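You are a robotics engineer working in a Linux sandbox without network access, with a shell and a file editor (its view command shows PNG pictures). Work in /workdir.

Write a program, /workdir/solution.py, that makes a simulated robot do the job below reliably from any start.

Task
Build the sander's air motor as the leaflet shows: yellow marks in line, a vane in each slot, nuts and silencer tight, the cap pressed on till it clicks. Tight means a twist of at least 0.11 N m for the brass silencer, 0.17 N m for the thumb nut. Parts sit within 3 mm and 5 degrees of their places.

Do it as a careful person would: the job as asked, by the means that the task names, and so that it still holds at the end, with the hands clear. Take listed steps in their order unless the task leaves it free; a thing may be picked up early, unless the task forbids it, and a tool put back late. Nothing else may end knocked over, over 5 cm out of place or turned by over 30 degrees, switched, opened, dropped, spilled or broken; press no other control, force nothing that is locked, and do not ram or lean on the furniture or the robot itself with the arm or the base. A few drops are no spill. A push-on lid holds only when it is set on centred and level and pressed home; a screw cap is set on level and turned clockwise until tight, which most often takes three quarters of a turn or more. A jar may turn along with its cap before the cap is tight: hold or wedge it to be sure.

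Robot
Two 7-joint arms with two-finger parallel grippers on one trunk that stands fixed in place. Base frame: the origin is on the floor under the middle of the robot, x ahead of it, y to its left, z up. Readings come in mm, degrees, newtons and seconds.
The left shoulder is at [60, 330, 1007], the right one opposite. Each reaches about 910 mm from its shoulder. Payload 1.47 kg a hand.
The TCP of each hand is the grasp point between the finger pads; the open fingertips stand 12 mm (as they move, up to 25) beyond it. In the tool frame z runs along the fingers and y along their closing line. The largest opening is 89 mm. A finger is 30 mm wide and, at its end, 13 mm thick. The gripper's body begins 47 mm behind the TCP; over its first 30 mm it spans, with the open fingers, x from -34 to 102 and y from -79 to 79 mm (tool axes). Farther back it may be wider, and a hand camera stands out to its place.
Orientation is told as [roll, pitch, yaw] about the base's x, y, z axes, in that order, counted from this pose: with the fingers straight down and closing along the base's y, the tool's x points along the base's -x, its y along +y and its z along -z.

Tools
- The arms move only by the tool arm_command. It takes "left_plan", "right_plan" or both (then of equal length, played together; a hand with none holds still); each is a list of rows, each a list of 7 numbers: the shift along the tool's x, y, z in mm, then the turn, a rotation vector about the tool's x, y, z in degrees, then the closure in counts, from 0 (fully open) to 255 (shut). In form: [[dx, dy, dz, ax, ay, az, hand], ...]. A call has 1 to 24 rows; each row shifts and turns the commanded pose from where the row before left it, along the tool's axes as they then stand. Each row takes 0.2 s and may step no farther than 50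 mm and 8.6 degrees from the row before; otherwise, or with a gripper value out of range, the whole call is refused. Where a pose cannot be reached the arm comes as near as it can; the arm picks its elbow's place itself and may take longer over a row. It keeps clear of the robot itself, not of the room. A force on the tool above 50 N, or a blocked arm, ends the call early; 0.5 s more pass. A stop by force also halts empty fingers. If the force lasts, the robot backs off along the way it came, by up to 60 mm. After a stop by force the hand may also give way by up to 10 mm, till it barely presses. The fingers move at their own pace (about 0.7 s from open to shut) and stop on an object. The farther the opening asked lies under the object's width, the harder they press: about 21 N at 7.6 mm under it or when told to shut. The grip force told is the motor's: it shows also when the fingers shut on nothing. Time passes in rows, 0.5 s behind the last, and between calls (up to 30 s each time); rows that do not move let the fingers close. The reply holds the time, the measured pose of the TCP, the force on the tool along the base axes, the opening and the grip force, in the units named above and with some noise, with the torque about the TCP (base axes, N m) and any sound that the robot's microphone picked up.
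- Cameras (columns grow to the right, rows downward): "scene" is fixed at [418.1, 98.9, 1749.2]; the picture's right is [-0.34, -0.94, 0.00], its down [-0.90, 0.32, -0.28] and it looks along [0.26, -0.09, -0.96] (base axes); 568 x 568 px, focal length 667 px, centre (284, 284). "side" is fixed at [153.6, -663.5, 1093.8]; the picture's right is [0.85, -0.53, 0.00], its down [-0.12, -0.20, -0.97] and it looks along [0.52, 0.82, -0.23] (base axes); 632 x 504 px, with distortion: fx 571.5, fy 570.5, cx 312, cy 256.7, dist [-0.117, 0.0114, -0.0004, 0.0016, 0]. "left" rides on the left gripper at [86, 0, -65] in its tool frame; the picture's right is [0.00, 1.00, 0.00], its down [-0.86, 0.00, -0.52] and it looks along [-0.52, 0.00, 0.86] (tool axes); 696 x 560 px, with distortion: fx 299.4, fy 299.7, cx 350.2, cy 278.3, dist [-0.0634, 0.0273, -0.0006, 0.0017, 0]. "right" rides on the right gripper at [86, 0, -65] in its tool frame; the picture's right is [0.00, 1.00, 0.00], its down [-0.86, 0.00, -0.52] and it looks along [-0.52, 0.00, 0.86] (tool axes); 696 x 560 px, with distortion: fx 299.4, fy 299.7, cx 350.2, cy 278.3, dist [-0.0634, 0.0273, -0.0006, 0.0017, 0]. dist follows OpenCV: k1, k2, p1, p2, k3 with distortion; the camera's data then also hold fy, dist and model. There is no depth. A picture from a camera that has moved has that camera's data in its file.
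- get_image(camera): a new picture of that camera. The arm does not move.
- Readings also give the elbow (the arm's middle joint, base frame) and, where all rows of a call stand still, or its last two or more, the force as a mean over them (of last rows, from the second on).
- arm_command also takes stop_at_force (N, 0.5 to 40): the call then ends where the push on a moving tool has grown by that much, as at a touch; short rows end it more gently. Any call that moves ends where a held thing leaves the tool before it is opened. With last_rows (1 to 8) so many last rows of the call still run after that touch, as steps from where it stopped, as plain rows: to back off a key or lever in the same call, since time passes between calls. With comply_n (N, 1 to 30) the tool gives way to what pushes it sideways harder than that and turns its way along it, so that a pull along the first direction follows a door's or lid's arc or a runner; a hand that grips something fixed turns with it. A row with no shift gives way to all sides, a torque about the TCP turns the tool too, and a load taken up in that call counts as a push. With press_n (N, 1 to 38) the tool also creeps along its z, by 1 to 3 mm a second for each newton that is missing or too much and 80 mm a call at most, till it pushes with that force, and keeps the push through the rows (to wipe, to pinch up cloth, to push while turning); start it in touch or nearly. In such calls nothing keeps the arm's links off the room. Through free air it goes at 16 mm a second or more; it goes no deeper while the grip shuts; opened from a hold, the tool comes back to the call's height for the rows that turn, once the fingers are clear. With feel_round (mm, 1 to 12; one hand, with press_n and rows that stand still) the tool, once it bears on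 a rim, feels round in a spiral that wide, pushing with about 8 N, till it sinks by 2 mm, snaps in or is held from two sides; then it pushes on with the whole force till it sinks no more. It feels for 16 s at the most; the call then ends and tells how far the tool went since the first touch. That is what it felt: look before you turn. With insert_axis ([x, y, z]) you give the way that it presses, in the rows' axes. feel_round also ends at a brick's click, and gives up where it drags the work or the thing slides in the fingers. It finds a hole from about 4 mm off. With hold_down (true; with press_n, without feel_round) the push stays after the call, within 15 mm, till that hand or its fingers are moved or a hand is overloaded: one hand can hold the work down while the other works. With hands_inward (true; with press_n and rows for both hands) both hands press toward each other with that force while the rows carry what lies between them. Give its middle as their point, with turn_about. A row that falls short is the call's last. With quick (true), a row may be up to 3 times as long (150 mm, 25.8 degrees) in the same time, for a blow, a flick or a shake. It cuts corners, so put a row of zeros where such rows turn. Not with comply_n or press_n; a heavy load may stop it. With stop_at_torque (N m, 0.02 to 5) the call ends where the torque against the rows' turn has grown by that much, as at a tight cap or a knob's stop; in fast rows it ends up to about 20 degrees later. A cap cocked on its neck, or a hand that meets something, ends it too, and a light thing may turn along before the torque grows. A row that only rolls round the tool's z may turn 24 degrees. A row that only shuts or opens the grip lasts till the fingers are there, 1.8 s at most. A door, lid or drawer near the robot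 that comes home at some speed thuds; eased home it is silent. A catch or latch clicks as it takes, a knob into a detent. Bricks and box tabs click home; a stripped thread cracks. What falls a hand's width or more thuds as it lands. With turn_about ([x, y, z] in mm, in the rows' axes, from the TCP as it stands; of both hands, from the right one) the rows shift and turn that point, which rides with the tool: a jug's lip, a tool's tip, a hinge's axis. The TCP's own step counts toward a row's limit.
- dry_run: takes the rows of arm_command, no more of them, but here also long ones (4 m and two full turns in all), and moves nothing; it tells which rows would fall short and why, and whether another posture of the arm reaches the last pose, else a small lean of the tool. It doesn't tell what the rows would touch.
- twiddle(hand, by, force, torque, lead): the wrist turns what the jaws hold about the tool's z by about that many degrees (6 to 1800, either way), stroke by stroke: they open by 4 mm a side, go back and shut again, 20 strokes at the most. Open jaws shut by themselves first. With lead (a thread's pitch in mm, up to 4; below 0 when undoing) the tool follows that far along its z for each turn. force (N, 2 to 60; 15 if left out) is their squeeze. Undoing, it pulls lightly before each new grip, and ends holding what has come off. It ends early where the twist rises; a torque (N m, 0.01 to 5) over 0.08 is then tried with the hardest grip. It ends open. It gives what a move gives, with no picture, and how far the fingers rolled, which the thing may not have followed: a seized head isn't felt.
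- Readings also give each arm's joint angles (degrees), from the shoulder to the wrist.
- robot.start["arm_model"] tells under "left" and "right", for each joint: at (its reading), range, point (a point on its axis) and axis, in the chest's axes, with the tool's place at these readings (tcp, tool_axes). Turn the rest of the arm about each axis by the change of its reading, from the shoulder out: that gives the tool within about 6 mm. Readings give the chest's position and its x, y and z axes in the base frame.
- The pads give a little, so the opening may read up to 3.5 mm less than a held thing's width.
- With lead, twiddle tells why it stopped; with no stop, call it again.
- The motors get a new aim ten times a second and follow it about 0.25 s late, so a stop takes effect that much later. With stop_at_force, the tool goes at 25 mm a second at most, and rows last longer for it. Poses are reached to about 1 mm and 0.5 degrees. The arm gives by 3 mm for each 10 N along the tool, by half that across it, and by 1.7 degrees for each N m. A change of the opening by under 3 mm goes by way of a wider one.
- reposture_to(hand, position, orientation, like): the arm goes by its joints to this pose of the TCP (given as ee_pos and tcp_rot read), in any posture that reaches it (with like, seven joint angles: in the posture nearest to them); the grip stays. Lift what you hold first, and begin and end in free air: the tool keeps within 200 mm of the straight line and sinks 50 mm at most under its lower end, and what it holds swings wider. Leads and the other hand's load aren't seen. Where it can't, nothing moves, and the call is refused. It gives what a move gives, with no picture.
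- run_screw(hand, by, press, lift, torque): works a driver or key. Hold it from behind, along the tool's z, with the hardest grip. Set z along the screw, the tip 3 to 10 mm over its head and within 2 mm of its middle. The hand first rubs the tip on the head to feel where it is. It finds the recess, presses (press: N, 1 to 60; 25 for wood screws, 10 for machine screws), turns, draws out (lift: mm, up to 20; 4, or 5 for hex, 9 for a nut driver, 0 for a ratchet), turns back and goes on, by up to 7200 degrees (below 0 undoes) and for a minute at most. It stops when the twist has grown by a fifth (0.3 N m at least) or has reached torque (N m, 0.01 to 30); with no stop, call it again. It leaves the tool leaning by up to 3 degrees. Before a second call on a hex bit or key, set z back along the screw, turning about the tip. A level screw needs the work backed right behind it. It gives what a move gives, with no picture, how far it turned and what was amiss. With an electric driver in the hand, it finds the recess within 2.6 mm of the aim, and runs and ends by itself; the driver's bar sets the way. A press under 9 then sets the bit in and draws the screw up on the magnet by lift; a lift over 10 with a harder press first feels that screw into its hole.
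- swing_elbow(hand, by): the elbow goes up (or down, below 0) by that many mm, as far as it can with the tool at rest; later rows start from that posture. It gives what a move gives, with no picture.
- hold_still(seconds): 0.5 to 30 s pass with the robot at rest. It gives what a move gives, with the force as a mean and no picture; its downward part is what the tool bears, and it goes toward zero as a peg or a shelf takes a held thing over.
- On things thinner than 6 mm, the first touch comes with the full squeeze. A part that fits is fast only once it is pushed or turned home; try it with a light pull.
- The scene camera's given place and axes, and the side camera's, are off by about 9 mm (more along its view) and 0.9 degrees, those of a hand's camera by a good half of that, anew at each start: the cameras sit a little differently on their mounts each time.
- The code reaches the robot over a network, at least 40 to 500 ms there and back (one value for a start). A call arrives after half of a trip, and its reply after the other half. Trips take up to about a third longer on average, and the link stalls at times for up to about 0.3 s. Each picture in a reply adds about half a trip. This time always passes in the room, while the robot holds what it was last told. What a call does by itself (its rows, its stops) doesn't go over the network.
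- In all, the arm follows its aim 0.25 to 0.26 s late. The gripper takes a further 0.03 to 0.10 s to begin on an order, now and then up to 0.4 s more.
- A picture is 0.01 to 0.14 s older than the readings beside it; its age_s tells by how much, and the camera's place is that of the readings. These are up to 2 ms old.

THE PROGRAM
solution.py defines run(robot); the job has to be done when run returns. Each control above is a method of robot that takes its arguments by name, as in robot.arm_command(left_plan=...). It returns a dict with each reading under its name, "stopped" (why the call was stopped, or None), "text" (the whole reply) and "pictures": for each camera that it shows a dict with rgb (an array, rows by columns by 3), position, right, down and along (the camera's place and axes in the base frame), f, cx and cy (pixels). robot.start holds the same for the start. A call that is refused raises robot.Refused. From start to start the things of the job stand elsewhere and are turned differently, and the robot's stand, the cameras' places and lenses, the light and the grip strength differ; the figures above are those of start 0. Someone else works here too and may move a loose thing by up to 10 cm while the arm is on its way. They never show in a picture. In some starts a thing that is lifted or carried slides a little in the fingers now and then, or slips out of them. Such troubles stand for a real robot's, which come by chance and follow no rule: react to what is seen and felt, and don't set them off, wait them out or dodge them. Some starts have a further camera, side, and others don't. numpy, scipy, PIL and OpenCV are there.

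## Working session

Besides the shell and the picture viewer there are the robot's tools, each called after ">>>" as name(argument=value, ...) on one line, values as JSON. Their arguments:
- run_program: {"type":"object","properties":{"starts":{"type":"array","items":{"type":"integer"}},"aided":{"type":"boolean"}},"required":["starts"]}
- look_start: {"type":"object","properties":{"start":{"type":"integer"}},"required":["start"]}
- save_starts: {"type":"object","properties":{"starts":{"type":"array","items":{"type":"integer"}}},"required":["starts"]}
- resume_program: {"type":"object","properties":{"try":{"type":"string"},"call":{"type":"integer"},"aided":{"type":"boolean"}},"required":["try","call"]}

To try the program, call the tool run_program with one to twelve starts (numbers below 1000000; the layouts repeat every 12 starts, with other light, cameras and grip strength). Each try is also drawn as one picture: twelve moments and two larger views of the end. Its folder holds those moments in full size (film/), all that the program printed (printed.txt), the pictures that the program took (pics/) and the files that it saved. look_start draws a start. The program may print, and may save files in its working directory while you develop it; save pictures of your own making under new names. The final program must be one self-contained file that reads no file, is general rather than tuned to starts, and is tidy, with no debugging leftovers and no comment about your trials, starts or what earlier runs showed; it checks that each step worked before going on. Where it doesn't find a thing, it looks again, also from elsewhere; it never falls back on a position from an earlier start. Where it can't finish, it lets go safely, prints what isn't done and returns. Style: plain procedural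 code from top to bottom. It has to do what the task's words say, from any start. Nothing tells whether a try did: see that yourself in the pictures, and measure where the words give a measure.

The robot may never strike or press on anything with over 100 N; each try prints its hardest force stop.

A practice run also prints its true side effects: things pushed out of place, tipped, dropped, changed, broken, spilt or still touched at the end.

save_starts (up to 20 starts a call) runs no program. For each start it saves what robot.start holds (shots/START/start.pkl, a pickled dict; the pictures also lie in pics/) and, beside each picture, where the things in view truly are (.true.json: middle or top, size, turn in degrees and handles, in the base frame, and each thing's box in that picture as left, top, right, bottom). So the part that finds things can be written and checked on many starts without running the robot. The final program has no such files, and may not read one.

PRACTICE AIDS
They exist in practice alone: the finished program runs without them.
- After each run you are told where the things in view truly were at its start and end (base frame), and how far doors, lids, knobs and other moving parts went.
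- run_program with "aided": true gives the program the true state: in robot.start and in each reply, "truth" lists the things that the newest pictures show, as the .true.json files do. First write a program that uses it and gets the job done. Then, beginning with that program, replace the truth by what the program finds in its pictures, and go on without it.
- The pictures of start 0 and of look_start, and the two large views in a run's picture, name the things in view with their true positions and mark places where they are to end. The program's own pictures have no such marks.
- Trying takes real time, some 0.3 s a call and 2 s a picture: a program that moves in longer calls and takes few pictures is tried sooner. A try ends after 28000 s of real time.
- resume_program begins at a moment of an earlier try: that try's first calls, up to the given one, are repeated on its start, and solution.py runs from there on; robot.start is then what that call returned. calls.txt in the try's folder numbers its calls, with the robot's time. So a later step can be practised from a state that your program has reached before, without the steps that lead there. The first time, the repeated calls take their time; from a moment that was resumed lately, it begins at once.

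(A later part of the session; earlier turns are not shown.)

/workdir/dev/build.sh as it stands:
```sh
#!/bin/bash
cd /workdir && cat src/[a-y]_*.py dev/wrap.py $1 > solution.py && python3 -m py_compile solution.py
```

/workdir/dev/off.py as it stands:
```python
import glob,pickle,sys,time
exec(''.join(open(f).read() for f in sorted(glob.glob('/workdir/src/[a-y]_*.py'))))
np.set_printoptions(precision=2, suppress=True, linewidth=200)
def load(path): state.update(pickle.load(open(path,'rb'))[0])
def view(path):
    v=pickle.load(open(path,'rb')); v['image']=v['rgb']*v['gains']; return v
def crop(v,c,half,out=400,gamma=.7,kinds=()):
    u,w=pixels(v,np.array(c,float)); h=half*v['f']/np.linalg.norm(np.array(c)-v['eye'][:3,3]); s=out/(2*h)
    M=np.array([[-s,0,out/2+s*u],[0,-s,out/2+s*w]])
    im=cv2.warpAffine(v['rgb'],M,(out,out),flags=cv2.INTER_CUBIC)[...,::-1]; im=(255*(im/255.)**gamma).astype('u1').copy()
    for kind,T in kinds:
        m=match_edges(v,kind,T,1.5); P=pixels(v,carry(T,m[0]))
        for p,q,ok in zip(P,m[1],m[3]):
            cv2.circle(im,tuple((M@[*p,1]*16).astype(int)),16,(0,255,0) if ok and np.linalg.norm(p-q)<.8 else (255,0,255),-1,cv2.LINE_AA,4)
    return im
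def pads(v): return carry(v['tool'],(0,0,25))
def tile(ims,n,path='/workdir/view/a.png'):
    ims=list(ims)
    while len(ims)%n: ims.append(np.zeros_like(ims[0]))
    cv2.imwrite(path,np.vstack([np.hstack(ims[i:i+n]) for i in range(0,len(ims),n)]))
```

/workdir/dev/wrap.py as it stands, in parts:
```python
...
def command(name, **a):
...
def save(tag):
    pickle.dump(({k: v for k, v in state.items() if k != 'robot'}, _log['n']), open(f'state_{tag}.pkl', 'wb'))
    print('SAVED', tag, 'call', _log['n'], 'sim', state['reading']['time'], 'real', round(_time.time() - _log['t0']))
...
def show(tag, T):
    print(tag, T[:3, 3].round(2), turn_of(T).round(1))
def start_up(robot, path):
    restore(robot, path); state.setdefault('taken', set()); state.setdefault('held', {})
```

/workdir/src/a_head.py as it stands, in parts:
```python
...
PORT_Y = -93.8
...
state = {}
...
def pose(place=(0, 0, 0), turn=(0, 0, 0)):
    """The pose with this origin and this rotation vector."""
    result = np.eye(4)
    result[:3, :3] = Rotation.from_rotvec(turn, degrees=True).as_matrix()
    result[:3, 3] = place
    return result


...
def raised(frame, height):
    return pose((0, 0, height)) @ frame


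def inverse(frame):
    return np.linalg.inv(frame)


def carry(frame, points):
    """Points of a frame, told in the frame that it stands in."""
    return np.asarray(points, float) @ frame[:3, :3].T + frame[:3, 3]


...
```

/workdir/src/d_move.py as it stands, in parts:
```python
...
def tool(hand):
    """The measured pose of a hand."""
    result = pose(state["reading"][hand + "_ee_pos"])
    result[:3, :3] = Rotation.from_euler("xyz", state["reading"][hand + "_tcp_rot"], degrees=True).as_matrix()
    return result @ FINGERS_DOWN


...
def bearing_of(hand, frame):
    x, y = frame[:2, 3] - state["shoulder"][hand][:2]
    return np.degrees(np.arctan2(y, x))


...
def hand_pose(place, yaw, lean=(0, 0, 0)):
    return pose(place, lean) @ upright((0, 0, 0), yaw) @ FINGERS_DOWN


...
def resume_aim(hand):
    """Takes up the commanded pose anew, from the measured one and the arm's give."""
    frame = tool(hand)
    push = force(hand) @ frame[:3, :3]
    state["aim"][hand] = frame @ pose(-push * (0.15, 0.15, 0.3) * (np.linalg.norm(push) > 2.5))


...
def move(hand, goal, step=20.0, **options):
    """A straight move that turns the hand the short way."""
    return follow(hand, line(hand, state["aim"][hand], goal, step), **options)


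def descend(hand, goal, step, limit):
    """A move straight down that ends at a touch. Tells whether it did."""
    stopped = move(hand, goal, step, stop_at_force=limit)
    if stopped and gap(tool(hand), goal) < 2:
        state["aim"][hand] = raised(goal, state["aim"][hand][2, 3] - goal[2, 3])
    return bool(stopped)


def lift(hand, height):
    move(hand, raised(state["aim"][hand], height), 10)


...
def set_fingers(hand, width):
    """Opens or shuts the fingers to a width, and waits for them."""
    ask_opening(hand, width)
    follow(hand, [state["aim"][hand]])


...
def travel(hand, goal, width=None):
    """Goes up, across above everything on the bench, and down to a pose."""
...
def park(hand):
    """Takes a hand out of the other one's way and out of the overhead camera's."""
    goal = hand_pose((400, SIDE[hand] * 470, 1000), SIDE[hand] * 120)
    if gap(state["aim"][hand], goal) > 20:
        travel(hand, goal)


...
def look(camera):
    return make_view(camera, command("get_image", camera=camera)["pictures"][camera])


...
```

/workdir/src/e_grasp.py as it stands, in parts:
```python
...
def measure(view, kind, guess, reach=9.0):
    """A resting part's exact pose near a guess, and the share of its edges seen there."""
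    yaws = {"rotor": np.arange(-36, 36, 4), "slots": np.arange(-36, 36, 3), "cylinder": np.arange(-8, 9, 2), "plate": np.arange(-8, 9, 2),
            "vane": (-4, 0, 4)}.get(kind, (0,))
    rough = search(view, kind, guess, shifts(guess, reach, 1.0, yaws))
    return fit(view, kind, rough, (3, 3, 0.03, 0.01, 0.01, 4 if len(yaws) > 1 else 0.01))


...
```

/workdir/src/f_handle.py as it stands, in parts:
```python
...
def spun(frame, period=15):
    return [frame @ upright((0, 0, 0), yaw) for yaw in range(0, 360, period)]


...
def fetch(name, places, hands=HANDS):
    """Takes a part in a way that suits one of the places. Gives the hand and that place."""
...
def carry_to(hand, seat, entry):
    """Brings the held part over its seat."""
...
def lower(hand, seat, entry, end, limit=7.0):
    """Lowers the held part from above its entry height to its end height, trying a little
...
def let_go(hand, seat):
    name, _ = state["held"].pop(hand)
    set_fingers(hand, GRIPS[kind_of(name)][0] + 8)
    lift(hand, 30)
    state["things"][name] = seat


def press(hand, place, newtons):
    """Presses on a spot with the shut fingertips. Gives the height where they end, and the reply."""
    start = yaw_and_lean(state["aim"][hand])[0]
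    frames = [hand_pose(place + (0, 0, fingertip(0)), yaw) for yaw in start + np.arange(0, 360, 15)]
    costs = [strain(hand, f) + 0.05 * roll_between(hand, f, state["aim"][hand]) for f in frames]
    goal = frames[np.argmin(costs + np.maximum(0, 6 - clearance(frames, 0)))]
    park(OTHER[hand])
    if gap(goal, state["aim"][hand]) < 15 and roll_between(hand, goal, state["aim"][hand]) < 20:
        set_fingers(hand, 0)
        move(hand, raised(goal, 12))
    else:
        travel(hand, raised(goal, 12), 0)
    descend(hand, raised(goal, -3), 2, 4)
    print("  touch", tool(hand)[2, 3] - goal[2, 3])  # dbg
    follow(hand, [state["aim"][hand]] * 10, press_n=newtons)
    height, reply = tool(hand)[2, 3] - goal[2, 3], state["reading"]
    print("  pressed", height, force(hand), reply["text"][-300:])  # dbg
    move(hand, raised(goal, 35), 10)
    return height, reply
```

View /workdir/view/a.png

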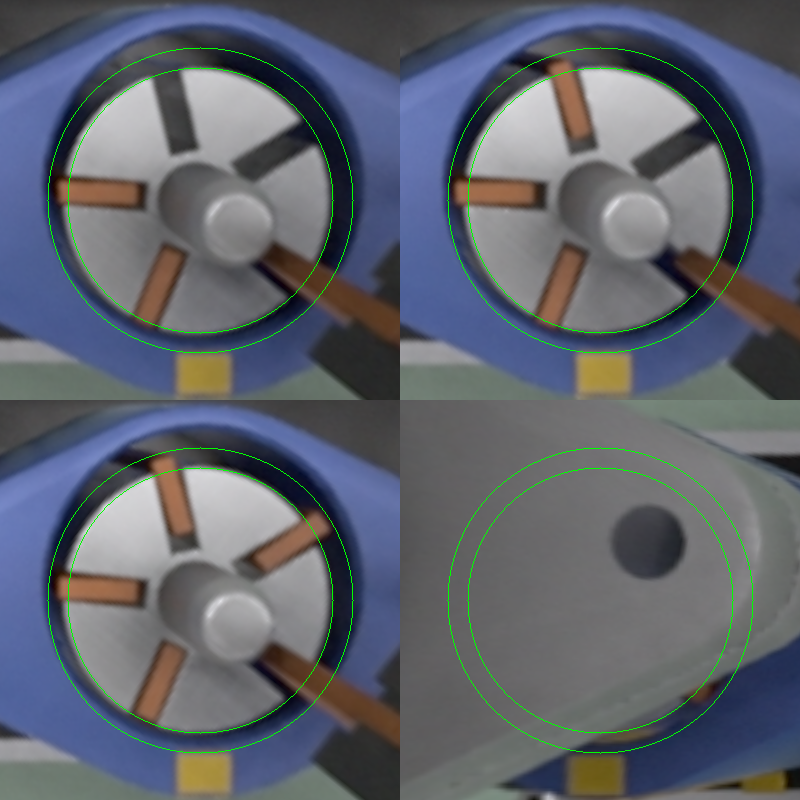

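```bash
cd /workdir
cat > dev/e4.py <<'E'
def run(robot):
    start_up(robot, '/workdir/runs/013_start0/state_plate.pkl')
    hand, place = fetch('bearing 2', spun(pose((0, 0, 45))))
    seat = state['housing'][hand] @ raised(place, -8)
    carry_to(hand, seat, 10)
    save('b2hover')
    lower(hand, seat, 10, 6.8)
    let_go(hand, seat)
    press(hand, seat[:3, 3] + (0, 0, 10), 15)
    p, share = measure(look(hand), 'bearing', seat); show('bearing %.2f' % share, inverse(seat) @ p)
    save('b2')
    hand, place = fetch('nut 1', spun(pose((0, 45, 48))))
    seat = state['housing'][hand] @ raised(place, -6)
    carry_to(hand, seat, 9)
    save('nuthover')
    goal = seat @ inverse(state['held'][hand][1])
    move(hand, raised(goal, 12))
    print(descend(hand, raised(goal, 3), 1.5, 4)); show('at', inverse(seat) @ tool(hand) @ state['held'][hand][1])
    print(state['reading']['text'])
    look(hand)
    save('nuton')
    let_go(hand, seat)
    look(hand)
    save('nutfree')
E
dev/build.sh dev/e4.py
```

```text
(no output)
```

>>> resume_program(try="013_start0", call=198)

```text
start 0: the program ran to its end; ended at 367 s after 35 calls; force stops 0; side effects: none; picture: runs/014_start0/film.png
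truly, at the start (base frame, mm): ball bearing middle [556.0, 184.0, 745.0], turned -111.0 degrees; ball bearing middle [570.0, 269.0, 745.0], turned -127.0 degrees; slotted rotor middle [847.0, 190.0, 784.0], turned -95.0 degrees; motor cylinder middle [684.0, 273.0, 756.0], turned -123.0 degrees; rotor vane middle [545.0, -54.0, 764.0], turned 12.0 degrees; rotor vane middle [553.0, -91.0, 764.0], turned 12.0 degrees; rotor vane middle [561.0, -128.0, 764.0], turned 12.0 degrees; rotor vane middle [569.0, -165.0, 764.0], turned 12.0 degrees; rotor vane middle [577.0, -203.0, 764.0], turned 12.0 degrees; end plate middle [675.0, -140.0, 748.0], turned -101.0 degrees; thumb nut middle [824.0, -53.0, 749.0], turned -101.0 degrees; thumb nut middle [780.0, -192.0, 749.0], turned -123.0 degrees; dust cap middle [724.0, -268.0, 747.0], turned -59.0 degrees; brass silencer middle [842.0, 131.0, 786.0], turned -95.0 degrees; vane block middle [561.0, -128.0, 750.0], turned -78.0 degrees
truly, at the end (base frame, mm): ball bearing middle [680.0, 61.0, 817.0], turned -145.0 degrees; slotted rotor middle [680.0, 61.0, 790.0], turned -60.0 degrees; motor cylinder middle [680.0, 60.0, 794.0], turned -90.0 degrees; rotor vane middle [689.0, 46.0, 794.0], turned -56.0 degrees; rotor vane middle [695.0, 64.0, 794.0], turned -165.0 degrees; rotor vane middle [682.0, 76.0, 794.0], turned -94.0 degrees; rotor vane middle [667.0, 67.0, 794.0], turned -24.0 degrees; rotor vane middle [675.0, 81.0, 812.0], turned -25.0 degrees; end plate middle [674.0, -140.0, 748.0], turned -101.0 degrees; thumb nut middle [680.0, 105.0, 835.0], turned -89.0 degrees; thumb nut middle [780.0, -192.0, 749.0], turned -123.0 degrees; dust cap middle [724.0, -268.0, 747.0], turned -59.0 degrees; brass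 silencer middle [842.0, 130.0, 786.0], turned -94.0 degrees; rotor block middle [844.0, 164.0, 756.0], turned -94.0 degrees; vane block middle [561.0, -129.0, 750.0], turned -78.0 degrees; leaflet middle [1022.0, 69.0, 873.0], turned -91.0 degrees
  plan bearing 2 {'left': np.float64(4.4), 'right': inf} 0.0
  bearing 2 seen 1.00 [568.64 268.15 740.  ] [-0.  0.  0.]
  plan bearing 2 {'left': np.float64(4.4)} 0.0
  in hand 0.99 w 31.8 [-0.1  -0.04 -0.44] [0.1 0.1 0. ]
SAVED b2hover call 208 sim 330.9 real 211
  lower (0, 0) False F [1.4 0.4 0.4] [-0.17  0.08  7.11] [ 0.2 -0.1  0.3]
  touch -0.9925906030352962
  pressed -0.9925906030352962 [-3.5  2.8 14.7] ight_gripper_force: 0.0
right_joint angles: [13.6, -24.7, -31.0, 131.7, -13.3, 70.4, -70.5]
right_elbow: [-13.6, -373.4, 1290.9]
left joints allow a turn about the tool's z of: [110.0, -270.0]
chest position: [-0.4, -0.0, 1007.0]
chest axes: [[1.0, 0.0, 0.0004], [0.0, 1.0, 0.0], [-0.0004, 0.0, 1.0]]
bearing 1.00 [ 0.39 -0.86 -0.  ] [-0.  0.  0.]
SAVED b2 call 218 sim 344.1 real 249
  plan nut 1 {'left': np.float64(31.2), 'right': np.float64(19.8)} 30.0
  nut 1 seen 0.67 [824.46 -53.13 740.  ] [-0. -0.  0.]
  plan nut 1 {'right': np.float64(18.3)} 30.0
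  in hand 0.68 w 24.7 [ 0.11 -0.67 -0.1 ] [ 0.  -0.3  0.4]
SAVED nuthover call 227 sim 362.2 real 291
True
at [ 0.08 -0.24  6.36] [0.1 0.3 0.3]
time: 364.8
left_ee_pos: [403.4, 470.6, 1001.1]
left_tcp_rot: [-0.3, -0.1, 119.8]
left_contact_force: [-0.2, 0.0, -0.2]
left_wrist_torque: [-0.02, 0.0, -0.02]
left_grip_width: 0.0
left_gripper_force: 16.9
left_joint angles: [-35.6, -21.0, 11.8, 131.8, 4.4, 68.6, -86.4]
left_elbow: [19.0, 288.4, 1299.0]
right_ee_pos: [675.9, 100.7, 859.7]
right_tcp_rot: [-0.1, 29.8, -134.8]
right_contact_force: [0.8, 0.3, 0.2]
right_wrist_torque: [0.02, 0.02, -0.02]
right_grip_width: 24.0
right_gripper_force: 20.7
right_joint angles: [40.9, 45.2, -8.6, 80.9, 24.0, 26.4, -27.7]
right_elbow: [250.7, -174.8, 1177.3]
right joints allow a turn about the tool's z of: [220.0, -190.0]
chest position: [-0.0, -0.0, 1007.0]
chest axes: [[1.0, 0.0, 0.0], [0.0, 1.0, 0.0], [0.0, 0.0, 1.0]]
stopped in row 6 (right hand): the force on the tool changed by as much as was asked; the commanded pose now lies on the row's line, as far along as the tool got
SAVED nuton call 230 sim 364.8 real 300
SAVED nutfree call 233 sim 367.0 real 306
```

```bash
cd /workdir
cat >> dev/wrap.py <<'E'
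def told(r):
    print('   |', ' | '.join(l for l in r['text'].split('\n') if not l.startswith(('left_', 'right_', 'chest'))), {k: v for k, v in r.items() if not k.startswith(('left', 'right', 'chest')) and k not in ('text', 'time', 'pictures', 'truth')})
E
sed -i 's/force(hand), reply\["text"\]\[-300:\])  # dbg/force(hand)); told(reply)  # dbg/' src/f_handle.py
cat > dev/e4.py <<'E'
def run(robot):
    start_up(robot, '/workdir/runs/008_start0/state_cyl2.pkl')
    hand, place = fetch('plate', spun(pose((0, 0, 32)), 180))
    seat = state['housing'][hand] @ place
    carry_to(hand, seat, 19)
    lower(hand, seat, 19, -1)
    let_go(hand, seat)
    hand, place = fetch('bearing 2', spun(pose((0, 0, 45))))
    seat = state['housing'][hand] @ raised(place, -8)
    carry_to(hand, seat, 10)
    lower(hand, seat, 10, 6.8)
    let_go(hand, seat)
    press(hand, seat[:3, 3] + (0, 0, 10), 15)
    p, share = measure(look(hand), 'bearing', seat); show('bearing %.2f' % share, inverse(seat) @ p)
    for name, y in (('nut 1', 45), ('nut 2', -45)):
        hand, place = fetch(name, spun(pose((0, y, 48))))
        seat = state['housing'][hand] @ raised(place, -6)
        carry_to(hand, seat, 9)
        goal = seat @ inverse(state['held'][hand][1])
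        move(hand, raised(goal, 12))
        print(descend(hand, raised(goal, 3), 1.5, 4)); show('at', inverse(seat) @ tool(hand) @ state['held'][hand][1])
        let_go(hand, seat)
    park('right')
    h = 'left'
    seat = state['housing'][h] @ pose((0, 45, 42))
    goal = hand_pose(seat[:3, 3] + (0, 0, 6.4 + 8.5 + 25), 180)
    travel(h, raised(goal, 30), 38)
    look(h)
    save('nuts')
    descend(h, goal, 3, 5)
    for by in (180, 360, 720, 720):
        r = command('twiddle', hand=h, by=by, lead=1.0, torque=0.25); told(r); resume_aim(h); show('tool', inverse(goal) @ tool(h))
        look(h)
    lift(h, 30); look(h)
E
dev/build.sh dev/e4.py
```

```text
(no output)
```

>>> resume_program(try="008_start0", call=107)

```text
start 0: the program ran to its end; ended at 413 s after 70 calls; force stops 0; side effects: none; picture: runs/015_start0/film.png
truly, at the start (base frame, mm): ball bearing middle [556.0, 184.0, 745.0], turned -111.0 degrees; ball bearing middle [570.0, 269.0, 745.0], turned -127.0 degrees; slotted rotor middle [847.0, 190.0, 784.0], turned -95.0 degrees; motor cylinder middle [684.0, 273.0, 756.0], turned -123.0 degrees; rotor vane middle [545.0, -54.0, 764.0], turned 12.0 degrees; rotor vane middle [553.0, -91.0, 764.0], turned 12.0 degrees; rotor vane middle [561.0, -128.0, 764.0], turned 12.0 degrees; rotor vane middle [569.0, -165.0, 764.0], turned 12.0 degrees; rotor vane middle [577.0, -203.0, 764.0], turned 12.0 degrees; end plate middle [675.0, -140.0, 748.0], turned -101.0 degrees; thumb nut middle [824.0, -53.0, 749.0], turned -101.0 degrees; thumb nut middle [780.0, -192.0, 749.0], turned -123.0 degrees; dust cap middle [724.0, -268.0, 747.0], turned -59.0 degrees; brass silencer middle [842.0, 131.0, 786.0], turned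 -95.0 degrees; vane block middle [561.0, -128.0, 750.0], turned -78.0 degrees
truly, at the end (base frame, mm): ball bearing middle [680.0, 60.0, 820.0], turned -139.0 degrees; slotted rotor middle [680.0, 60.0, 790.0], turned -144.0 degrees; motor cylinder middle [680.0, 60.0, 794.0], turned -90.0 degrees; rotor vane middle [545.0, -54.0, 764.0], turned 12.0 degrees; rotor vane middle [553.0, -91.0, 764.0], turned 12.0 degrees; rotor vane middle [561.0, -128.0, 764.0], turned 12.0 degrees; rotor vane middle [569.0, -165.0, 764.0], turned 12.0 degrees; rotor vane middle [577.0, -203.0, 764.0], turned 12.0 degrees; end plate middle [680.0, 60.0, 818.0], turned -90.0 degrees; thumb nut middle [680.0, 105.0, 829.0], turned 97.0 degrees; thumb nut middle [680.0, 15.0, 835.0], turned -110.0 degrees; dust cap middle [724.0, -268.0, 747.0], turned -59.0 degrees; brass silencer middle [842.0, 130.0, 786.0], turned -94.0 degrees; rotor block middle [844.0, 164.0, 756.0], turned -94.0 degrees; vane block middle [561.0, -128.0, 750.0], turned -78.0 degrees; leaflet middle [1022.0, 69.0, 873.0], turned -91.0 degrees
  plan plate {'left': np.float64(25.6), 'right': np.float64(13.6)} 15.0
  plate seen 0.68 [ 675.06 -139.37  740.  ] [  0.   -0.  -11.4]
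  plan plate {'right': np.float64(13.0)} 15.0
  in hand 0.76 w 58.6 [ 0.72 -0.22 -0.11] [ 0.5 -0.3 -0. ]
  lower (0, 0) False F [1.1 1.8 0.6] [-0.24  0.01 -0.02] [-0.  -0.1 -0. ]
  plan bearing 2 {'left': np.float64(4.4), 'right': inf} 0.0
  bearing 2 seen 1.00 [568.86 268.05 740.  ] [-0.  0.  0.]
  plan bearing 2 {'left': np.float64(4.4)} 0.0
  in hand 0.99 w 31.6 [-0.06 -0.08 -0.38] [ 0.1 -0.  -0. ]
  lower (0, 0) False F [-0.9 -1.3  0.8] [0.33 0.32 6.9 ] [-0.1 -0.   0.1]
  touch 0.007409396964703774
  pressed 0.10740939696461282 [-4.9  1.4 15.1]
   | time: 225.6 | left joints allow a turn about the tool's z of: [110.0, -270.0] {'stopped': None}
bearing 1.00 [ 0.16  0.02 -0.  ] [-0.  0.  0.]
  plan nut 1 {'left': np.float64(31.2), 'right': np.float64(19.8)} 30.0
  nut 1 seen 0.65 [824.38 -52.8  740.  ] [-0. -0.  0.]
  plan nut 1 {'right': np.float64(18.4)} 30.0
  in hand 0.76 w 24.1 [ 0.09 -0.92  0.05] [-0.5  0.2  0.7]
True
at [-0.31 -0.38  6.7 ] [ 0.1 -0.   0.1]
  plan nut 2 {'left': inf, 'right': np.float64(6.2)} 10.0
  nut 2 seen 0.94 [ 780.29 -192.38  740.  ] [ 0. -0.  0.]
  plan nut 2 {'right': np.float64(6.1)} 10.0
  in hand 0.82 w 24.8 [ 0.51 -0.58 -0.36] [ 0.6 -1.3  0.6]
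True
at [ 0.03 -0.2   5.99] [ 0.  -0.1 -0.1]
SAVED nuts call 166 sim 276.1 real 202
   | time: 287.4 | fingers rolled: 180.0 | strokes: 2 {'stopped': None, 'fingers rolled': 180.0, 'strokes': 2}
tool [ 1.39 -0.15 -0.81] [ -0.3   0.  179.8]
   | time: 315.0 | fingers rolled: 360.0 | strokes: 3 {'stopped': None, 'fingers rolled': 360.0, 'strokes': 3}
tool [ 1.19 -0.15  0.19] [ -0.3  -0.3 179.8]
   | time: 362.5 | fingers rolled: 720.0 | strokes: 5 {'stopped': None, 'fingers rolled': 720.0, 'strokes': 5}
tool [ 1.09 -0.05  1.59] [  0.3  -1.3 179.7]
   | time: 411.3 | fingers rolled: 720.0 | strokes: 5 {'stopped': None, 'fingers rolled': 720.0, 'strokes': 5}
tool [0.19 0.15 3.79] [  1.1  -1.6 180. ]
```

```bash
cd /workdir; tail -9 runs/015_start0/trace.txt | cut -c1-260;  export OMP_NUM_THREADS=1; cat > /tmp/a.py <<'E'
exec(open('/workdir/dev/off.py').read())
R='/workdir/runs/015_start0/'
load(R+'state_nuts.pkl')
fs=sorted(glob.glob(R+'v0*.pkl'))
H=state['housing']['left']
tile([crop(view(f),carry(H,(0,45,52)),32,out=300) for f in fs[-6:]],3)
E
python3 /tmp/a.py
```

```text
163 268.4 arm_com r 3  [679.4, 14.9, 889.1] [0.0, 10.1, -135.2] F [-1.4, 0.1, -0.7] T [-0.04, -0.02, 0.01] w 33.2 0.0 J7 -9.0 
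164 272.3 arm_com r 17  [399.6, -468.3, 1001.8] [0.1, -0.1, -120.2] F [-0.2, -0.5, 0.8] T [0.01, 0.04, -0.05] w 33.2 0.0 J7 -83.3 
165 276.1 arm_com l 14  [677.0, 104.4, 892.0] [0.0, -0.4, -179.9] F [-1.0, 0.4, -1.3] T [0.04, -0.02, 0.0] w 37.9 0.1 J7 29.4 
167 279.0 arm_com l 11 {'stop_at_force': 5} [679.8, 105.0, 860.4] [0.0, -0.3, -179.9] F [0.3, -0.2, -0.1] T [0.01, 0.0, 0.0] w 37.9 0.2 J7 30.4 
168 287.4 twiddle l 0 {'hand': 'left', 'by': 180, 'lead': 1.0, 'torque': 0.25} [680.5, 104.9, 860.4] [0.0, 0.2, 0.2] F [0.9, 0.2, 0.3] T [-0.02, 0.02, 0.03] w 37.9 0.0 J7 -143.4  fingers rolled:180.0 strokes:2
170 315.0 twiddle l 0 {'hand': 'left', 'by': 360, 'lead': 1.0, 'torque': 0.25} [680.3, 104.9, 859.4] [0.2, 0.2, 0.2] F [0.2, 0.2, 0.3] T [-0.02, 0.0, 0.0] w 38.2 0.1 J7 -145.3  fingers rolled:360.0 strokes:3
172 362.5 twiddle l 0 {'hand': 'left', 'by': 720, 'lead': 1.0, 'torque': 0.25} [680.2, 104.8, 858.0] [0.8, -0.2, 0.3] F [1.1, 0.0, -0.2] T [0.0, -0.01, 0.02] w 38.2 0.2 J7 -146.4  fingers rolled:720.0 strokes:5
174 411.3 twiddle l 0 {'hand': 'left', 'by': 720, 'lead': 1.0, 'torque': 0.25} [679.3, 104.6, 855.8] [1.0, -0.7, 0.0] F [0.0, 0.3, 0.1] T [-0.02, 0.01, 0.01] w 37.9 0.1 J7 -146.7  fingers rolled:720.0 strokes:5
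176 412.6 arm_com l 3  [677.6, 103.9, 885.3] [1.0, -0.8, -0.1] F [-0.4, -0.1, 0.3] T [-0.02, 0.01, 0.02] w 37.9 0.0 J7 -147.2 
```

View /workdir/view/a.png

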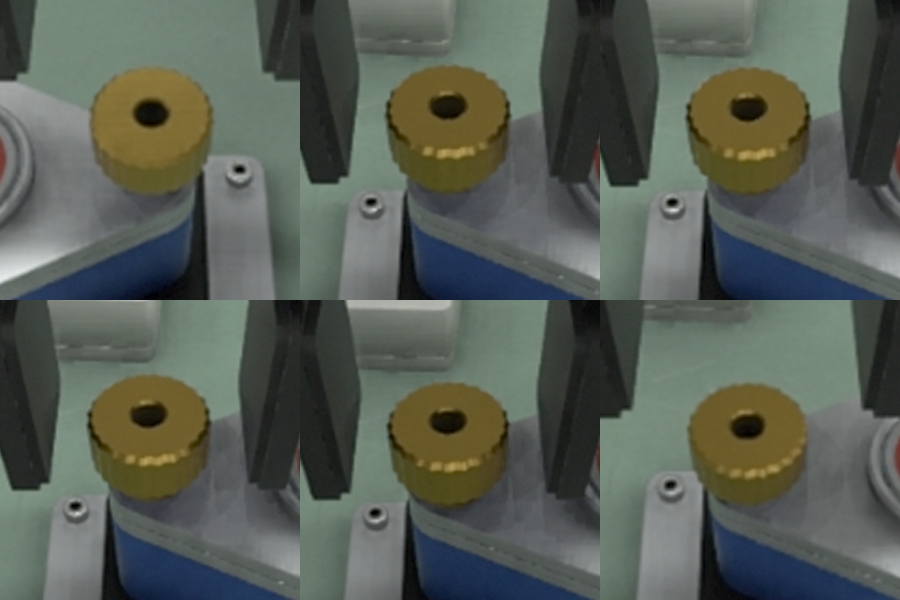

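```bash
cd /workdir
cat > dev/e4.py <<'E'
def stroke(h, width, rows, step, pitch, squeeze=5, limit=0.12):
    shut, wide = (int((88.9 - w) / .35) for w in (width - squeeze, width + 8))
    plan = [[0, 0, 0, 0, 0, 0, shut]] + [[0, 0, pitch * step / 360, 0, 0, step, shut]] * rows + [[0, 0, 0, 0, 0, 0, wide]] + [[0, 0, 0, 0, 0, -step, wide]] * rows
    state['closure'][h] = wide
    r = command('arm_command', **{h + '_plan': plan}, stop_at_torque=limit)
    resume_aim(h)
    return r
def run(robot):
    start_up(robot, '/workdir/runs/015_start0/state_nuts.pkl')
    h = 'left'
    for y in (45, -45):
        seat = state['housing'][h] @ pose((0, y, 42))
        goal = hand_pose(seat[:3, 3] + (0, 0, 6.4 + 8.5 + 25), bearing_of(h, seat) + 315)
        travel(h, raised(goal, 25), 34)
        descend(h, goal, 3, 5)
        for k in range(10):
            r = stroke(h, 24.4, 11, 24, 1.0); told(r); show('tool', inverse(goal) @ tool(h))
            if r['stopped']: break
        set_fingers(h, 33)
        move(h, hand_pose(seat[:3, 3] + (0, 0, 8.5 + 25), bearing_of(h, seat) + 315))
        r = command('twiddle', hand=h, by=360, lead=1.0, torque=0.25); told(r); resume_aim(h); print(r['left_wrist_torque'])
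        lift(h, 30); look(h)
    save('tight')
    hand, place = fetch('cap', spun(pose((0, 0, 44))))
    seat = state['housing'][hand] @ raised(place, -2)
    carry_to(hand, seat, 5)
    goal = seat @ inverse(state['held'][hand][1])
    move(hand, raised(goal, 9))
    print(descend(hand, raised(goal, -1), 1.5, 5)); show('at', inverse(seat) @ tool(hand) @ state['held'][hand][1]); told(state['reading'])
    let_go(hand, seat); look(hand)
    save('capon')
    press('left', carry(state['housing']['left'], (0, 0, 58)), 15)
    press('left', carry(state['housing']['left'], (0, 0, 58)), 30)
    look('left')
    save('cap')
    hand, place = fetch('silencer', spun(pose((0, PORT_Y, -4))))
    seat = state['housing'][hand] @ raised(place, -3)
    carry_to(hand, seat, 7)
    goal = seat @ inverse(state['held'][hand][1])
    move(hand, raised(goal, 10))
    print(descend(hand, raised(goal, -1), 1.5, 5)); show('at', inverse(seat) @ tool(hand) @ state['held'][hand][1]); told(state['reading'])
    let_go(hand, seat); look(hand)
    save('silon')
E
dev/build.sh dev/e4.py
```

```text
(no output)
```

>>> resume_program(try="015_start0", call=166)

```text
start 0: the program ran to its end; ended at 541 s after 72 calls; force stops 0; side effects: none; picture: runs/016_start0/film.png
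truly, at the start (base frame, mm): ball bearing middle [556.0, 184.0, 745.0], turned -111.0 degrees; ball bearing middle [570.0, 269.0, 745.0], turned -127.0 degrees; slotted rotor middle [847.0, 190.0, 784.0], turned -95.0 degrees; motor cylinder middle [684.0, 273.0, 756.0], turned -123.0 degrees; rotor vane middle [545.0, -54.0, 764.0], turned 12.0 degrees; rotor vane middle [553.0, -91.0, 764.0], turned 12.0 degrees; rotor vane middle [561.0, -128.0, 764.0], turned 12.0 degrees; rotor vane middle [569.0, -165.0, 764.0], turned 12.0 degrees; rotor vane middle [577.0, -203.0, 764.0], turned 12.0 degrees; end plate middle [675.0, -140.0, 748.0], turned -101.0 degrees; thumb nut middle [824.0, -53.0, 749.0], turned -101.0 degrees; thumb nut middle [780.0, -192.0, 749.0], turned -123.0 degrees; dust cap middle [724.0, -268.0, 747.0], turned -59.0 degrees; brass silencer middle [842.0, 131.0, 786.0], turned -95.0 degrees; vane block middle [561.0, -128.0, 750.0], turned -78.0 degrees
truly, at the end (base frame, mm): ball bearing middle [680.0, 60.0, 820.0], turned -139.0 degrees; slotted rotor middle [680.0, 60.0, 790.0], turned -144.0 degrees; motor cylinder middle [680.0, 60.0, 794.0], turned -90.0 degrees; rotor vane middle [545.0, -54.0, 764.0], turned 12.0 degrees; rotor vane middle [553.0, -91.0, 764.0], turned 12.0 degrees; rotor vane middle [561.0, -128.0, 764.0], turned 12.0 degrees; rotor vane middle [569.0, -165.0, 764.0], turned 12.0 degrees; rotor vane middle [577.0, -203.0, 764.0], turned 12.0 degrees; end plate middle [680.0, 60.0, 818.0], turned -90.0 degrees; thumb nut middle [680.0, 105.0, 829.0], turned -115.0 degrees; thumb nut middle [680.0, 15.0, 829.0], turned -130.0 degrees; dust cap middle [680.0, 60.0, 827.0], turned -43.0 degrees; brass silencer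 middle [680.0, -34.0, 797.0], turned -75.0 degrees; vane block middle [561.0, -128.0, 750.0], turned -78.0 degrees; rotor block middle [844.0, 164.0, 756.0], turned -94.0 degrees; leaflet middle [1022.0, 69.0, 873.0], turned -91.0 degrees
by the amount asked; the commanded pose is now the measured one'}
tool [-0.52  0.47 10.29] [   0.1   -0.3 -147.9]
   | time: 468.9 | fingers rolled: 360.0 | strokes: 4 {'stopped': None, 'fingers rolled': 360.0, 'strokes': 4}
[0.02, 0.0, 0.02]
SAVED tight call 199 sim 470.1 real 494
  plan cap {'left': inf, 'right': np.float64(12.7)} 10.0
  cap seen 0.89 [ 724.17 -267.1   740.  ] [ 0. -0.  0.]
  plan cap {'right': np.float64(12.5)} 10.0
  in hand 0.78 w 44.6 [ 0.34 -0.88 -0.62] [-0.9  0.3  1.2]
True
at [0.13 0.26 1.09] [-0.   0.1  0.1]
   | time: 496.8 | right joints allow a turn about the tool's z of: [220.0, -160.0] | stopped in row 7 (right hand): the force on the tool changed by as much as was asked; the commanded pose now lies on the row's line, as far along as the tool got {'stopped': "stopped in row 7 (right hand): the force on the tool changed by as much as was asked; the commanded pose now lies on the row's line, as far along as the tool got", 'stopped in row 7 (right hand)': "the force on the tool changed by as much as was asked; the commanded pose now lies on the row's line, as far along as the tool got"}
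SAVED capon call 214 sim 498.9 real 540
  touch -0.29259060303536444
  pressed -1.2925906030353644 [-5.8  4.  14.7]
   | time: 512.4 | left joints allow a turn about the tool's z of: [110.0, -260.0] | heard: snap {'stopped': None, 'heard': 'snap'}
  touch -1.4925906030352962
  pressed -1.592590603035319 [-14.6   8.2  29.8]
   | time: 520.6 | left joints allow a turn about the tool's z of: [110.0, -260.0] {'stopped': None}
SAVED cap call 225 sim 522.2 real 586
  plan silencer {'left': np.float64(32.8), 'right': inf} 30.0
  silencer seen 0.67 [839.87 130.35 765.  ] [-0.   0.  -2.4]
  plan silencer {'left': np.float64(31.3)} 30.0
  in hand 0.74 w 23.9 [ 0.6  -0.28  1.09] [-0.2  2.6  0.3]
True
at [-0.53 -0.13  6.11] [-0.2 -0.   0.1]
   | time: 539.0 | left joints allow a turn about the tool's z of: [260.0, -140.0] | stopped in row 6 (left hand): the force on the tool changed by as much as was asked; the commanded pose now lies on the row's line, as far along as the tool got {'stopped': "stopped in row 6 (left hand): the force on the tool changed by as much as was asked; the commanded pose now lies on the row's line, as far along as the tool got", 'stopped in row 6 (left hand)': "the force on the tool changed by as much as was asked; the commanded pose now lies on the row's line, as far along as the tool got"}
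SAVED silon call 238 sim 541.2 real 616
```

```bash
cd /workdir; head -50 runs/016_start0/printed.txt | cut -c1-260 | sed 's/left joints allow.*{/{/'; head -36 runs/016_start0/trace.txt | cut -c1-200
```

```text
   | time: 287.6 | {'stopped': None}
tool [ 0.21 -0.57 -1.01] [-0.1  0.1 -0.2]
   | time: 293.5 | {'stopped': None}
tool [ 0.98 -0.32  0.39] [-0.1  0.2 -0.3]
   | time: 299.3 | {'stopped': None}
tool [-0.51 -0.69  1.29] [-0.2  0.2 -0.3]
   | time: 305.0 | {'stopped': None}
tool [ 0.43 -0.58  1.59] [-0.1  0.2 -0.3]
   | time: 310.8 | {'stopped': None}
tool [1.08 0.17 4.59] [ 0.   0.3 -0.4]
   | time: 316.6 | {'stopped': None}
tool [0.28 0.23 4.49] [0.1 0.  0. ]
   | time: 322.3 | {'stopped': None}
tool [-0.34 -1.05  6.09] [-0.2  0.2 -0.2]
   | time: 328.3 | {'stopped': None}
tool [0.28 0.23 6.49] [-0.3  0.1 -0.1]
   | time: 330.9 | {'stopped': 'stopped in row 10 (left hand): the torque grew by t
tool [1.05 0.7  7.49] [  0.5   0.3 174.7]
   | time: 361.4 | fingers rolled: 360.0 | strokes: 4 {'stopped': None, 'fingers rolled': 360.0, 'strokes': 4}
[0.02, -0.01, -0.02]
   | time: 380.5 | {'stopped': None}
tool [-0.05 -0.01  1.19] [ 0.1 -0.2  0.1]
   | time: 386.3 | {'stopped': None}
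tool [-0.53 -1.11  2.39] [-0.  -0.1 -0.4]
   | time: 392.1 | {'stopped': None}
tool [-0.68 -0.01  4.29] [0.3 0.  0. ]
   | time: 397.8 | {'stopped': None}
tool [-0.82 -1.21  4.89] [-0.  -0.2 -0.3]
   | time: 403.6 | {'stopped': None}
tool [ 0.04 -0.61  5.59] [ 0.2 -0.1 -0.3]
   | time: 409.5 | {'stopped': None}
tool [-0.38 -1.59  7.29] [-0.   0.1  0.1]
   | time: 415.3 | {'stopped': None}
tool [-0.49  0.06  7.69] [-0.  -0.3 -0.1]
   | time: 421.2 | {'stopped': None}
tool [-0.46 -0.04  9.49] [-0.1 -0.1  0.1]
   | time: 424.2 | {'stopped': 'stopped in row 11 (left hand): the torque grew by t
tool [-0.52  0.47 10.29] [   0.1   -0.3 -147.9]
   | time: 468.9 | fingers rolled: 360.0 | strokes: 4 {'stopped': None, 'fingers rolled': 360.0, 'strokes': 4}
[0.02, 0.0, 0.02]
SAVED tight call 199 sim 470.1 real 494
  plan cap {'left': inf, 'right': np.float64(12.7)} 10.0
  cap seen 0.89 [ 724.17 -267.1   740.  ] [ 0. -0.  0.]
  plan cap {'right': np.float64(12.5)} 10.0
  in hand 0.78 w 44.6 [ 0.34 -0.88 -0.62] [-0.9  0.3  1.2]
True
at [0.13 0.26 1.09] [-0.   0.1  0.1]
   | time: 496.8 | right joints allow a turn about the tool's z of: [220.0, -160.0] | stopped in row 7 (right hand): the force on the tool changed by as much as was asked; the commanded pose now lies on the row's line, as far along as the tool got {'stopped': 
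SAVED capon call 214 sim 498.9 real 540
  touch -0.29259060303536444
167 279.5 arm_com l 17  [677.9, 104.4, 886.8] [-0.2, 0.1, -65.2] F [0.4, 0.0, -0.1] T [0.0, -0.02, -0.02] w 34.1 0.0 J7 136.9 
168 281.9 arm_com l 9 {'stop_at_force': 5} [678.5, 105.5, 861.4] [-0.2, 0.1, -64.8] F [0.3, 0.0, 0.4] T [-0.01, 0.0, -0.01] w 34.1 0.1 J7 138.1 
169 287.6 arm_com l 24 {'stop_at_torque': 0.12} [678.5, 104.7, 860.6] [0.1, 0.1, -64.8] F [0.1, -0.4, 0.5] T [0.03, 0.01, -0.02] w 32.8 0.1 J7 138.5 
170 293.5 arm_com l 24 {'stop_at_torque': 0.12} [678.4, 105.5, 859.2] [0.1, 0.2, -64.7] F [0.5, 0.0, -0.3] T [0.04, 0.0, 0.02] w 32.5 0.0 J7 137.9 
171 299.3 arm_com l 24 {'stop_at_torque': 0.12} [678.7, 104.0, 858.3] [0.2, 0.2, -64.7] F [-0.2, 0.0, -0.6] T [0.06, -0.01, 0.03] w 32.8 0.0 J7 138.6 
172 305.0 arm_com l 24 {'stop_at_torque': 0.12} [678.4, 104.9, 858.0] [0.1, 0.2, -64.7] F [0.9, -0.9, -0.5] T [0.02, -0.04, -0.01] w 32.6 0.0 J7 138.4 
173 310.8 arm_com l 24 {'stop_at_torque': 0.12} [678.8, 105.8, 855.0] [0.0, 0.3, -64.6] F [0.4, 0.8, -0.5] T [-0.01, -0.01, -0.05] w 32.9 0.2 J7 138.7 
174 316.6 arm_com l 24 {'stop_at_torque': 0.12} [679.2, 105.1, 855.1] [-0.1, 0.0, -65.0] F [0.4, -0.4, -0.3] T [0.01, 0.02, 0.01] w 32.9 0.1 J7 138.2 
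175 322.3 arm_com l 24 {'stop_at_torque': 0.12} [678.3, 104.0, 853.5] [0.2, 0.2, -64.8] F [-0.1, -0.1, 0.2] T [0.02, 0.03, 0.02] w 32.5 0.1 J7 138.8 
176 328.3 arm_com l 24 {'stop_at_torque': 0.12} [679.2, 105.1, 853.1] [0.3, 0.1, -64.9] F [0.3, -0.9, 0.2] T [-0.03, -0.01, -0.01] w 33.0 0.1 J7 138.5 
177 330.9 arm_com l 24 {'stop_at_torque': 0.12} [679.3, 106.0, 852.1] [-0.2, -0.3, 120.3] F [0.8, 0.7, -0.8] T [0.03, -0.01, -0.05] w 24.3 11.4 J7 -24.4 stopped in row 10 (left hand): the torque grew 
178 331.9 arm_com l 1  [679.2, 105.9, 852.1] [-0.2, -0.3, 120.3] F [0.4, -0.2, 0.4] T [-0.02, 0.0, 0.03] w 32.6 0.1 J7 -24.4 
179 337.1 arm_com l 23  [679.2, 104.7, 852.8] [-0.1, -0.3, -64.9] F [-0.1, 0.5, -0.1] T [0.02, -0.02, 0.0] w 32.6 0.1 J7 138.0 
180 361.4 twiddle l 0 {'hand': 'left', 'by': 360, 'lead': 1.0, 'torque': 0.25} [680.0, 105.0, 853.1] [0.0, 0.1, -4.3] F [-0.2, 0.4, 0.4] T [0.02, -0.01, -0.02] w 38.0 0.1 J7 -149.5  fingers rolled:360
181 362.6 arm_com l 3  [680.3, 105.2, 882.9] [0.0, 0.1, -4.3] F [-0.8, 0.3, 0.4] T [0.03, 0.0, 0.03] w 32.7 0.1 J7 -150.3 
183 368.2 arm_com l 24  [679.6, 50.1, 887.3] [0.2, -0.3, 172.5] F [0.4, 0.5, -0.1] T [-0.03, 0.0, 0.03] w 33.8 0.0 J7 19.0 
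184 372.0 arm_com l 16  [678.9, 14.4, 885.0] [-0.1, 0.1, -72.1] F [-0.9, -0.2, -0.1] T [-0.01, -0.02, 0.02] w 33.8 0.0 J7 131.1 
185 374.4 arm_com l 9 {'stop_at_force': 5} [678.5, 14.2, 859.6] [-0.1, 0.1, -72.1] F [0.8, 0.4, 0.6] T [0.02, -0.01, 0.0] w 33.8 0.0 J7 130.8 
186 380.5 arm_com l 24 {'stop_at_torque': 0.12} [679.2, 14.7, 858.4] [-0.1, -0.2, -72.1] F [0.1, -0.3, -0.1] T [-0.05, 0.0, 0.02] w 32.6 0.0 J7 130.9 
187 386.3 arm_com l 24 {'stop_at_torque': 0.12} [678.3, 13.9, 857.2] [0.0, -0.1, -71.6] F [-0.5, 0.4, -0.2] T [0.0, -0.02, -0.03] w 32.7 0.0 J7 130.7 
188 392.1 arm_com l 24 {'stop_at_torque': 0.12} [679.4, 14.1, 855.3] [-0.3, 0.0, -72.0] F [-0.4, -0.2, 0.4] T [-0.03, 0.02, -0.01] w 32.7 0.1 J7 130.6 
189 397.8 arm_com l 24 {'stop_at_torque': 0.12} [678.3, 13.6, 854.7] [0.0, -0.2, -71.7] F [-0.5, 0.3, -0.5] T [0.0, -0.03, -0.03] w 33.1 0.1 J7 131.0 
190 403.6 arm_com l 24 {'stop_at_torque': 0.12} [678.6, 14.6, 854.0] [-0.2, -0.1, -71.7] F [-0.2, -1.0, 0.2] T [0.01, 0.03, -0.02] w 32.8 0.0 J7 131.3 
191 409.5 arm_com l 24 {'stop_at_torque': 0.12} [677.8, 13.9, 852.3] [0.0, 0.1, -72.1] F [0.9, -0.3, -0.5] T [0.06, -0.01, -0.03] w 32.3 0.0 J7 131.0 
192 415.3 arm_com l 24 {'stop_at_torque': 0.12} [679.4, 14.3, 851.9] [0.0, -0.3, -71.9] F [-0.8, 0.2, 0.8] T [-0.01, 0.01, -0.02] w 32.8 0.0 J7 131.1 
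193 421.2 arm_com l 24 {'stop_at_torque': 0.12} [679.3, 14.3, 850.1] [0.1, -0.1, -72.1] F [-0.6, -0.5, 0.2] T [-0.03, 0.01, 0.03] w 32.8 0.1 J7 131.1 
194 424.2 arm_com l 24 {'stop_at_torque': 0.12} [679.8, 14.4, 849.3] [-0.2, 0.0, 75.9] F [1.8, -2.3, 0.8] T [-0.03, -0.04, 0.0] w 24.1 11.2 J7 -69.2 stopped in row 11 (left hand): the torque grew by t
195 425.6 arm_com l 1  [680.4, 16.1, 849.3] [-0.2, 0.0, 76.4] F [0.6, -0.3, -1.0] T [-0.04, 0.01, -0.02] w 33.1 0.0 J7 -68.9 
196 429.6 arm_com l 19  [679.4, 17.1, 852.3] [0.3, 0.2, -44.8] F [0.2, 0.4, 0.1] T [-0.02, -0.02, 0.0] w 33.1 0.1 J7 -175.4 
197 468.9 twiddle l 0 {'hand': 'left', 'by': 360, 'lead': 1.0, 'torque': 0.25} [680.1, 14.4, 852.9] [-0.5, 0.4, 135.4] F [0.0, 0.0, 0.4] T [0.02, 0.0, 0.02] w 37.3 0.0 J7 -4.5  fingers rolled:360.0 st
198 470.1 arm_com l 3  [680.3, 14.2, 883.5] [-0.3, 0.1, 135.4] F [0.0, 0.0, -0.7] T [0.0, 0.01, -0.04] w 33.3 0.0 J7 -5.8 
200 475.5 arm_com l 16  [397.1, 469.6, 1000.7] [0.0, 0.0, 120.4] F [0.1, -0.5, -0.5] T [-0.02, 0.03, -0.02] w 33.3 0.0 J7 -91.1 
201 479.7 arm_com r 16  [730.1, -258.1, 808.3] [-0.1, 9.9, -105.2] F [0.5, -0.6, 1.2] T [-0.03, 0.0, 0.03] w 75.2 0.1 J7 -70.6 
203 484.0 arm_com r 12  [725.1, -266.2, 807.8] [0.1, 9.8, -134.9] F [0.9, 0.0, -0.2] T [0.03, 0.02, 0.02] w 75.2 0.1 J7 -42.1 
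204 485.4 arm_com r 3  [724.7, -265.0, 790.2] [0.1, 9.7, -134.9] F [-1.3, 0.5, 0.3] T [-0.03, -0.01, 0.01] w 59.0 0.1 J7 -42.1 
205 487.2 arm_com r 6 {'stop_at_force': 6} [723.9, -264.8, 768.8] [0.1, 9.8, -134.9] F [-0.2, -0.3, 0.0] T [-0.01, -0.02, -0.02] w 59.0 0.0 J7 -42.2 
```

```bash
cd /workdir
cat > dev/e4.py <<'E'
def stroke(h, width, rows, step, pitch, squeeze=5, limit=0.12, n=1):
    shut, wide = (int((88.9 - w) / .35) for w in (width - squeeze, width + 8))
    plan = [[0, 0, 0, 0, 0, 0, shut]] + [[0, 0, pitch * step / 360, 0, 0, step, shut]] * rows + [[0, 0, 0, 0, 0, 0, wide]] + [[0, 0, 0, 0, 0, -step, wide]] * rows
    state['closure'][h] = wide
    r = command('arm_command', **{h + '_plan': plan * n}, stop_at_torque=limit)
    resume_aim(h)
    return r
def explore(h, n, step):
    set_fingers(h, 0)
    for k in range(n):
        r = command('arm_command', **{h + '_plan': [[0, 0, 0, 0, 0, step, 255]] + [[0, 0, 0, 0, 0, 0, 255]] * 2})
        print('  ', (k + 1) * step, r[h + '_tcp_rot'][2], r[h + '_wrist_torque'], r[h + '_contact_force'], r[h + '_grip_width'], r[h + '_gripper_force'], r.get('heard', ''))
    resume_aim(h)
def run(robot):
    start_up(robot, '/workdir/runs/015_start0/state_nuts.pkl')
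    h = 'left'
    seat = state['housing'][h] @ pose((0, 45, 42))
    goal = hand_pose(seat[:3, 3] + (0, 0, 6.4 + 8.5 + 25), bearing_of(h, seat) + 315)
    travel(h, raised(goal, 25), 34)
    descend(h, goal, 3, 5)
    for k in range(10):
        r = stroke(h, 24.4, 11, 24, 1.0, 4, 0.08)
        if r['stopped']: print(k, r['stopped'][:20]); break
    set_fingers(h, 33)
    move(h, hand_pose(seat[:3, 3] + (0, 0, 8.5 + 25), bearing_of(h, seat) + 270))
    explore(h, 16, 5)
    set_fingers(h, 33); lift(h, 30)
    hand, place = fetch('silencer', spun(pose((0, PORT_Y, -4))))
    seat = state['housing'][hand] @ raised(place, -3)
    carry_to(hand, seat, 7)
    goal = seat @ inverse(state['held'][hand][1])
    move(hand, raised(goal, 10))
    print(descend(hand, raised(goal, -1), 1.5, 5)); show('at', inverse(seat) @ tool(hand) @ state['held'][hand][1])
    let_go(hand, seat); look(hand)
    park('left')
    h = 'right'
    seat = state['housing'][h] @ pose((0, PORT_Y, -7))
    goal = hand_pose(seat[:3, 3] + (0, 0, 5 + 10 + 25), -45)
    travel(h, raised(goal, 40), 34); look(h)
    save('sil')
    descend(h, goal, 3, 5)
    for k in range(14):
        r = stroke(h, 22.5, 4, 22.5, 1.0, 4, 0.08, 2); print(k, (tool(h)[:3, 3] - goal[:3, 3]).round(1), r.get('heard', ''))
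        if k % 3 == 0: look(h)
        if r['stopped']: print(k, r['stopped'][:20]); break
    set_fingers(h, 33); look(h)
    move(h, hand_pose(seat[:3, 3] + (0, 0, 10 + 25), -45))
    explore(h, 18, 5)
    set_fingers(h, 33); lift(h, 40); look(h)
E
dev/build.sh dev/e4.py
```

```text
(no output)
```

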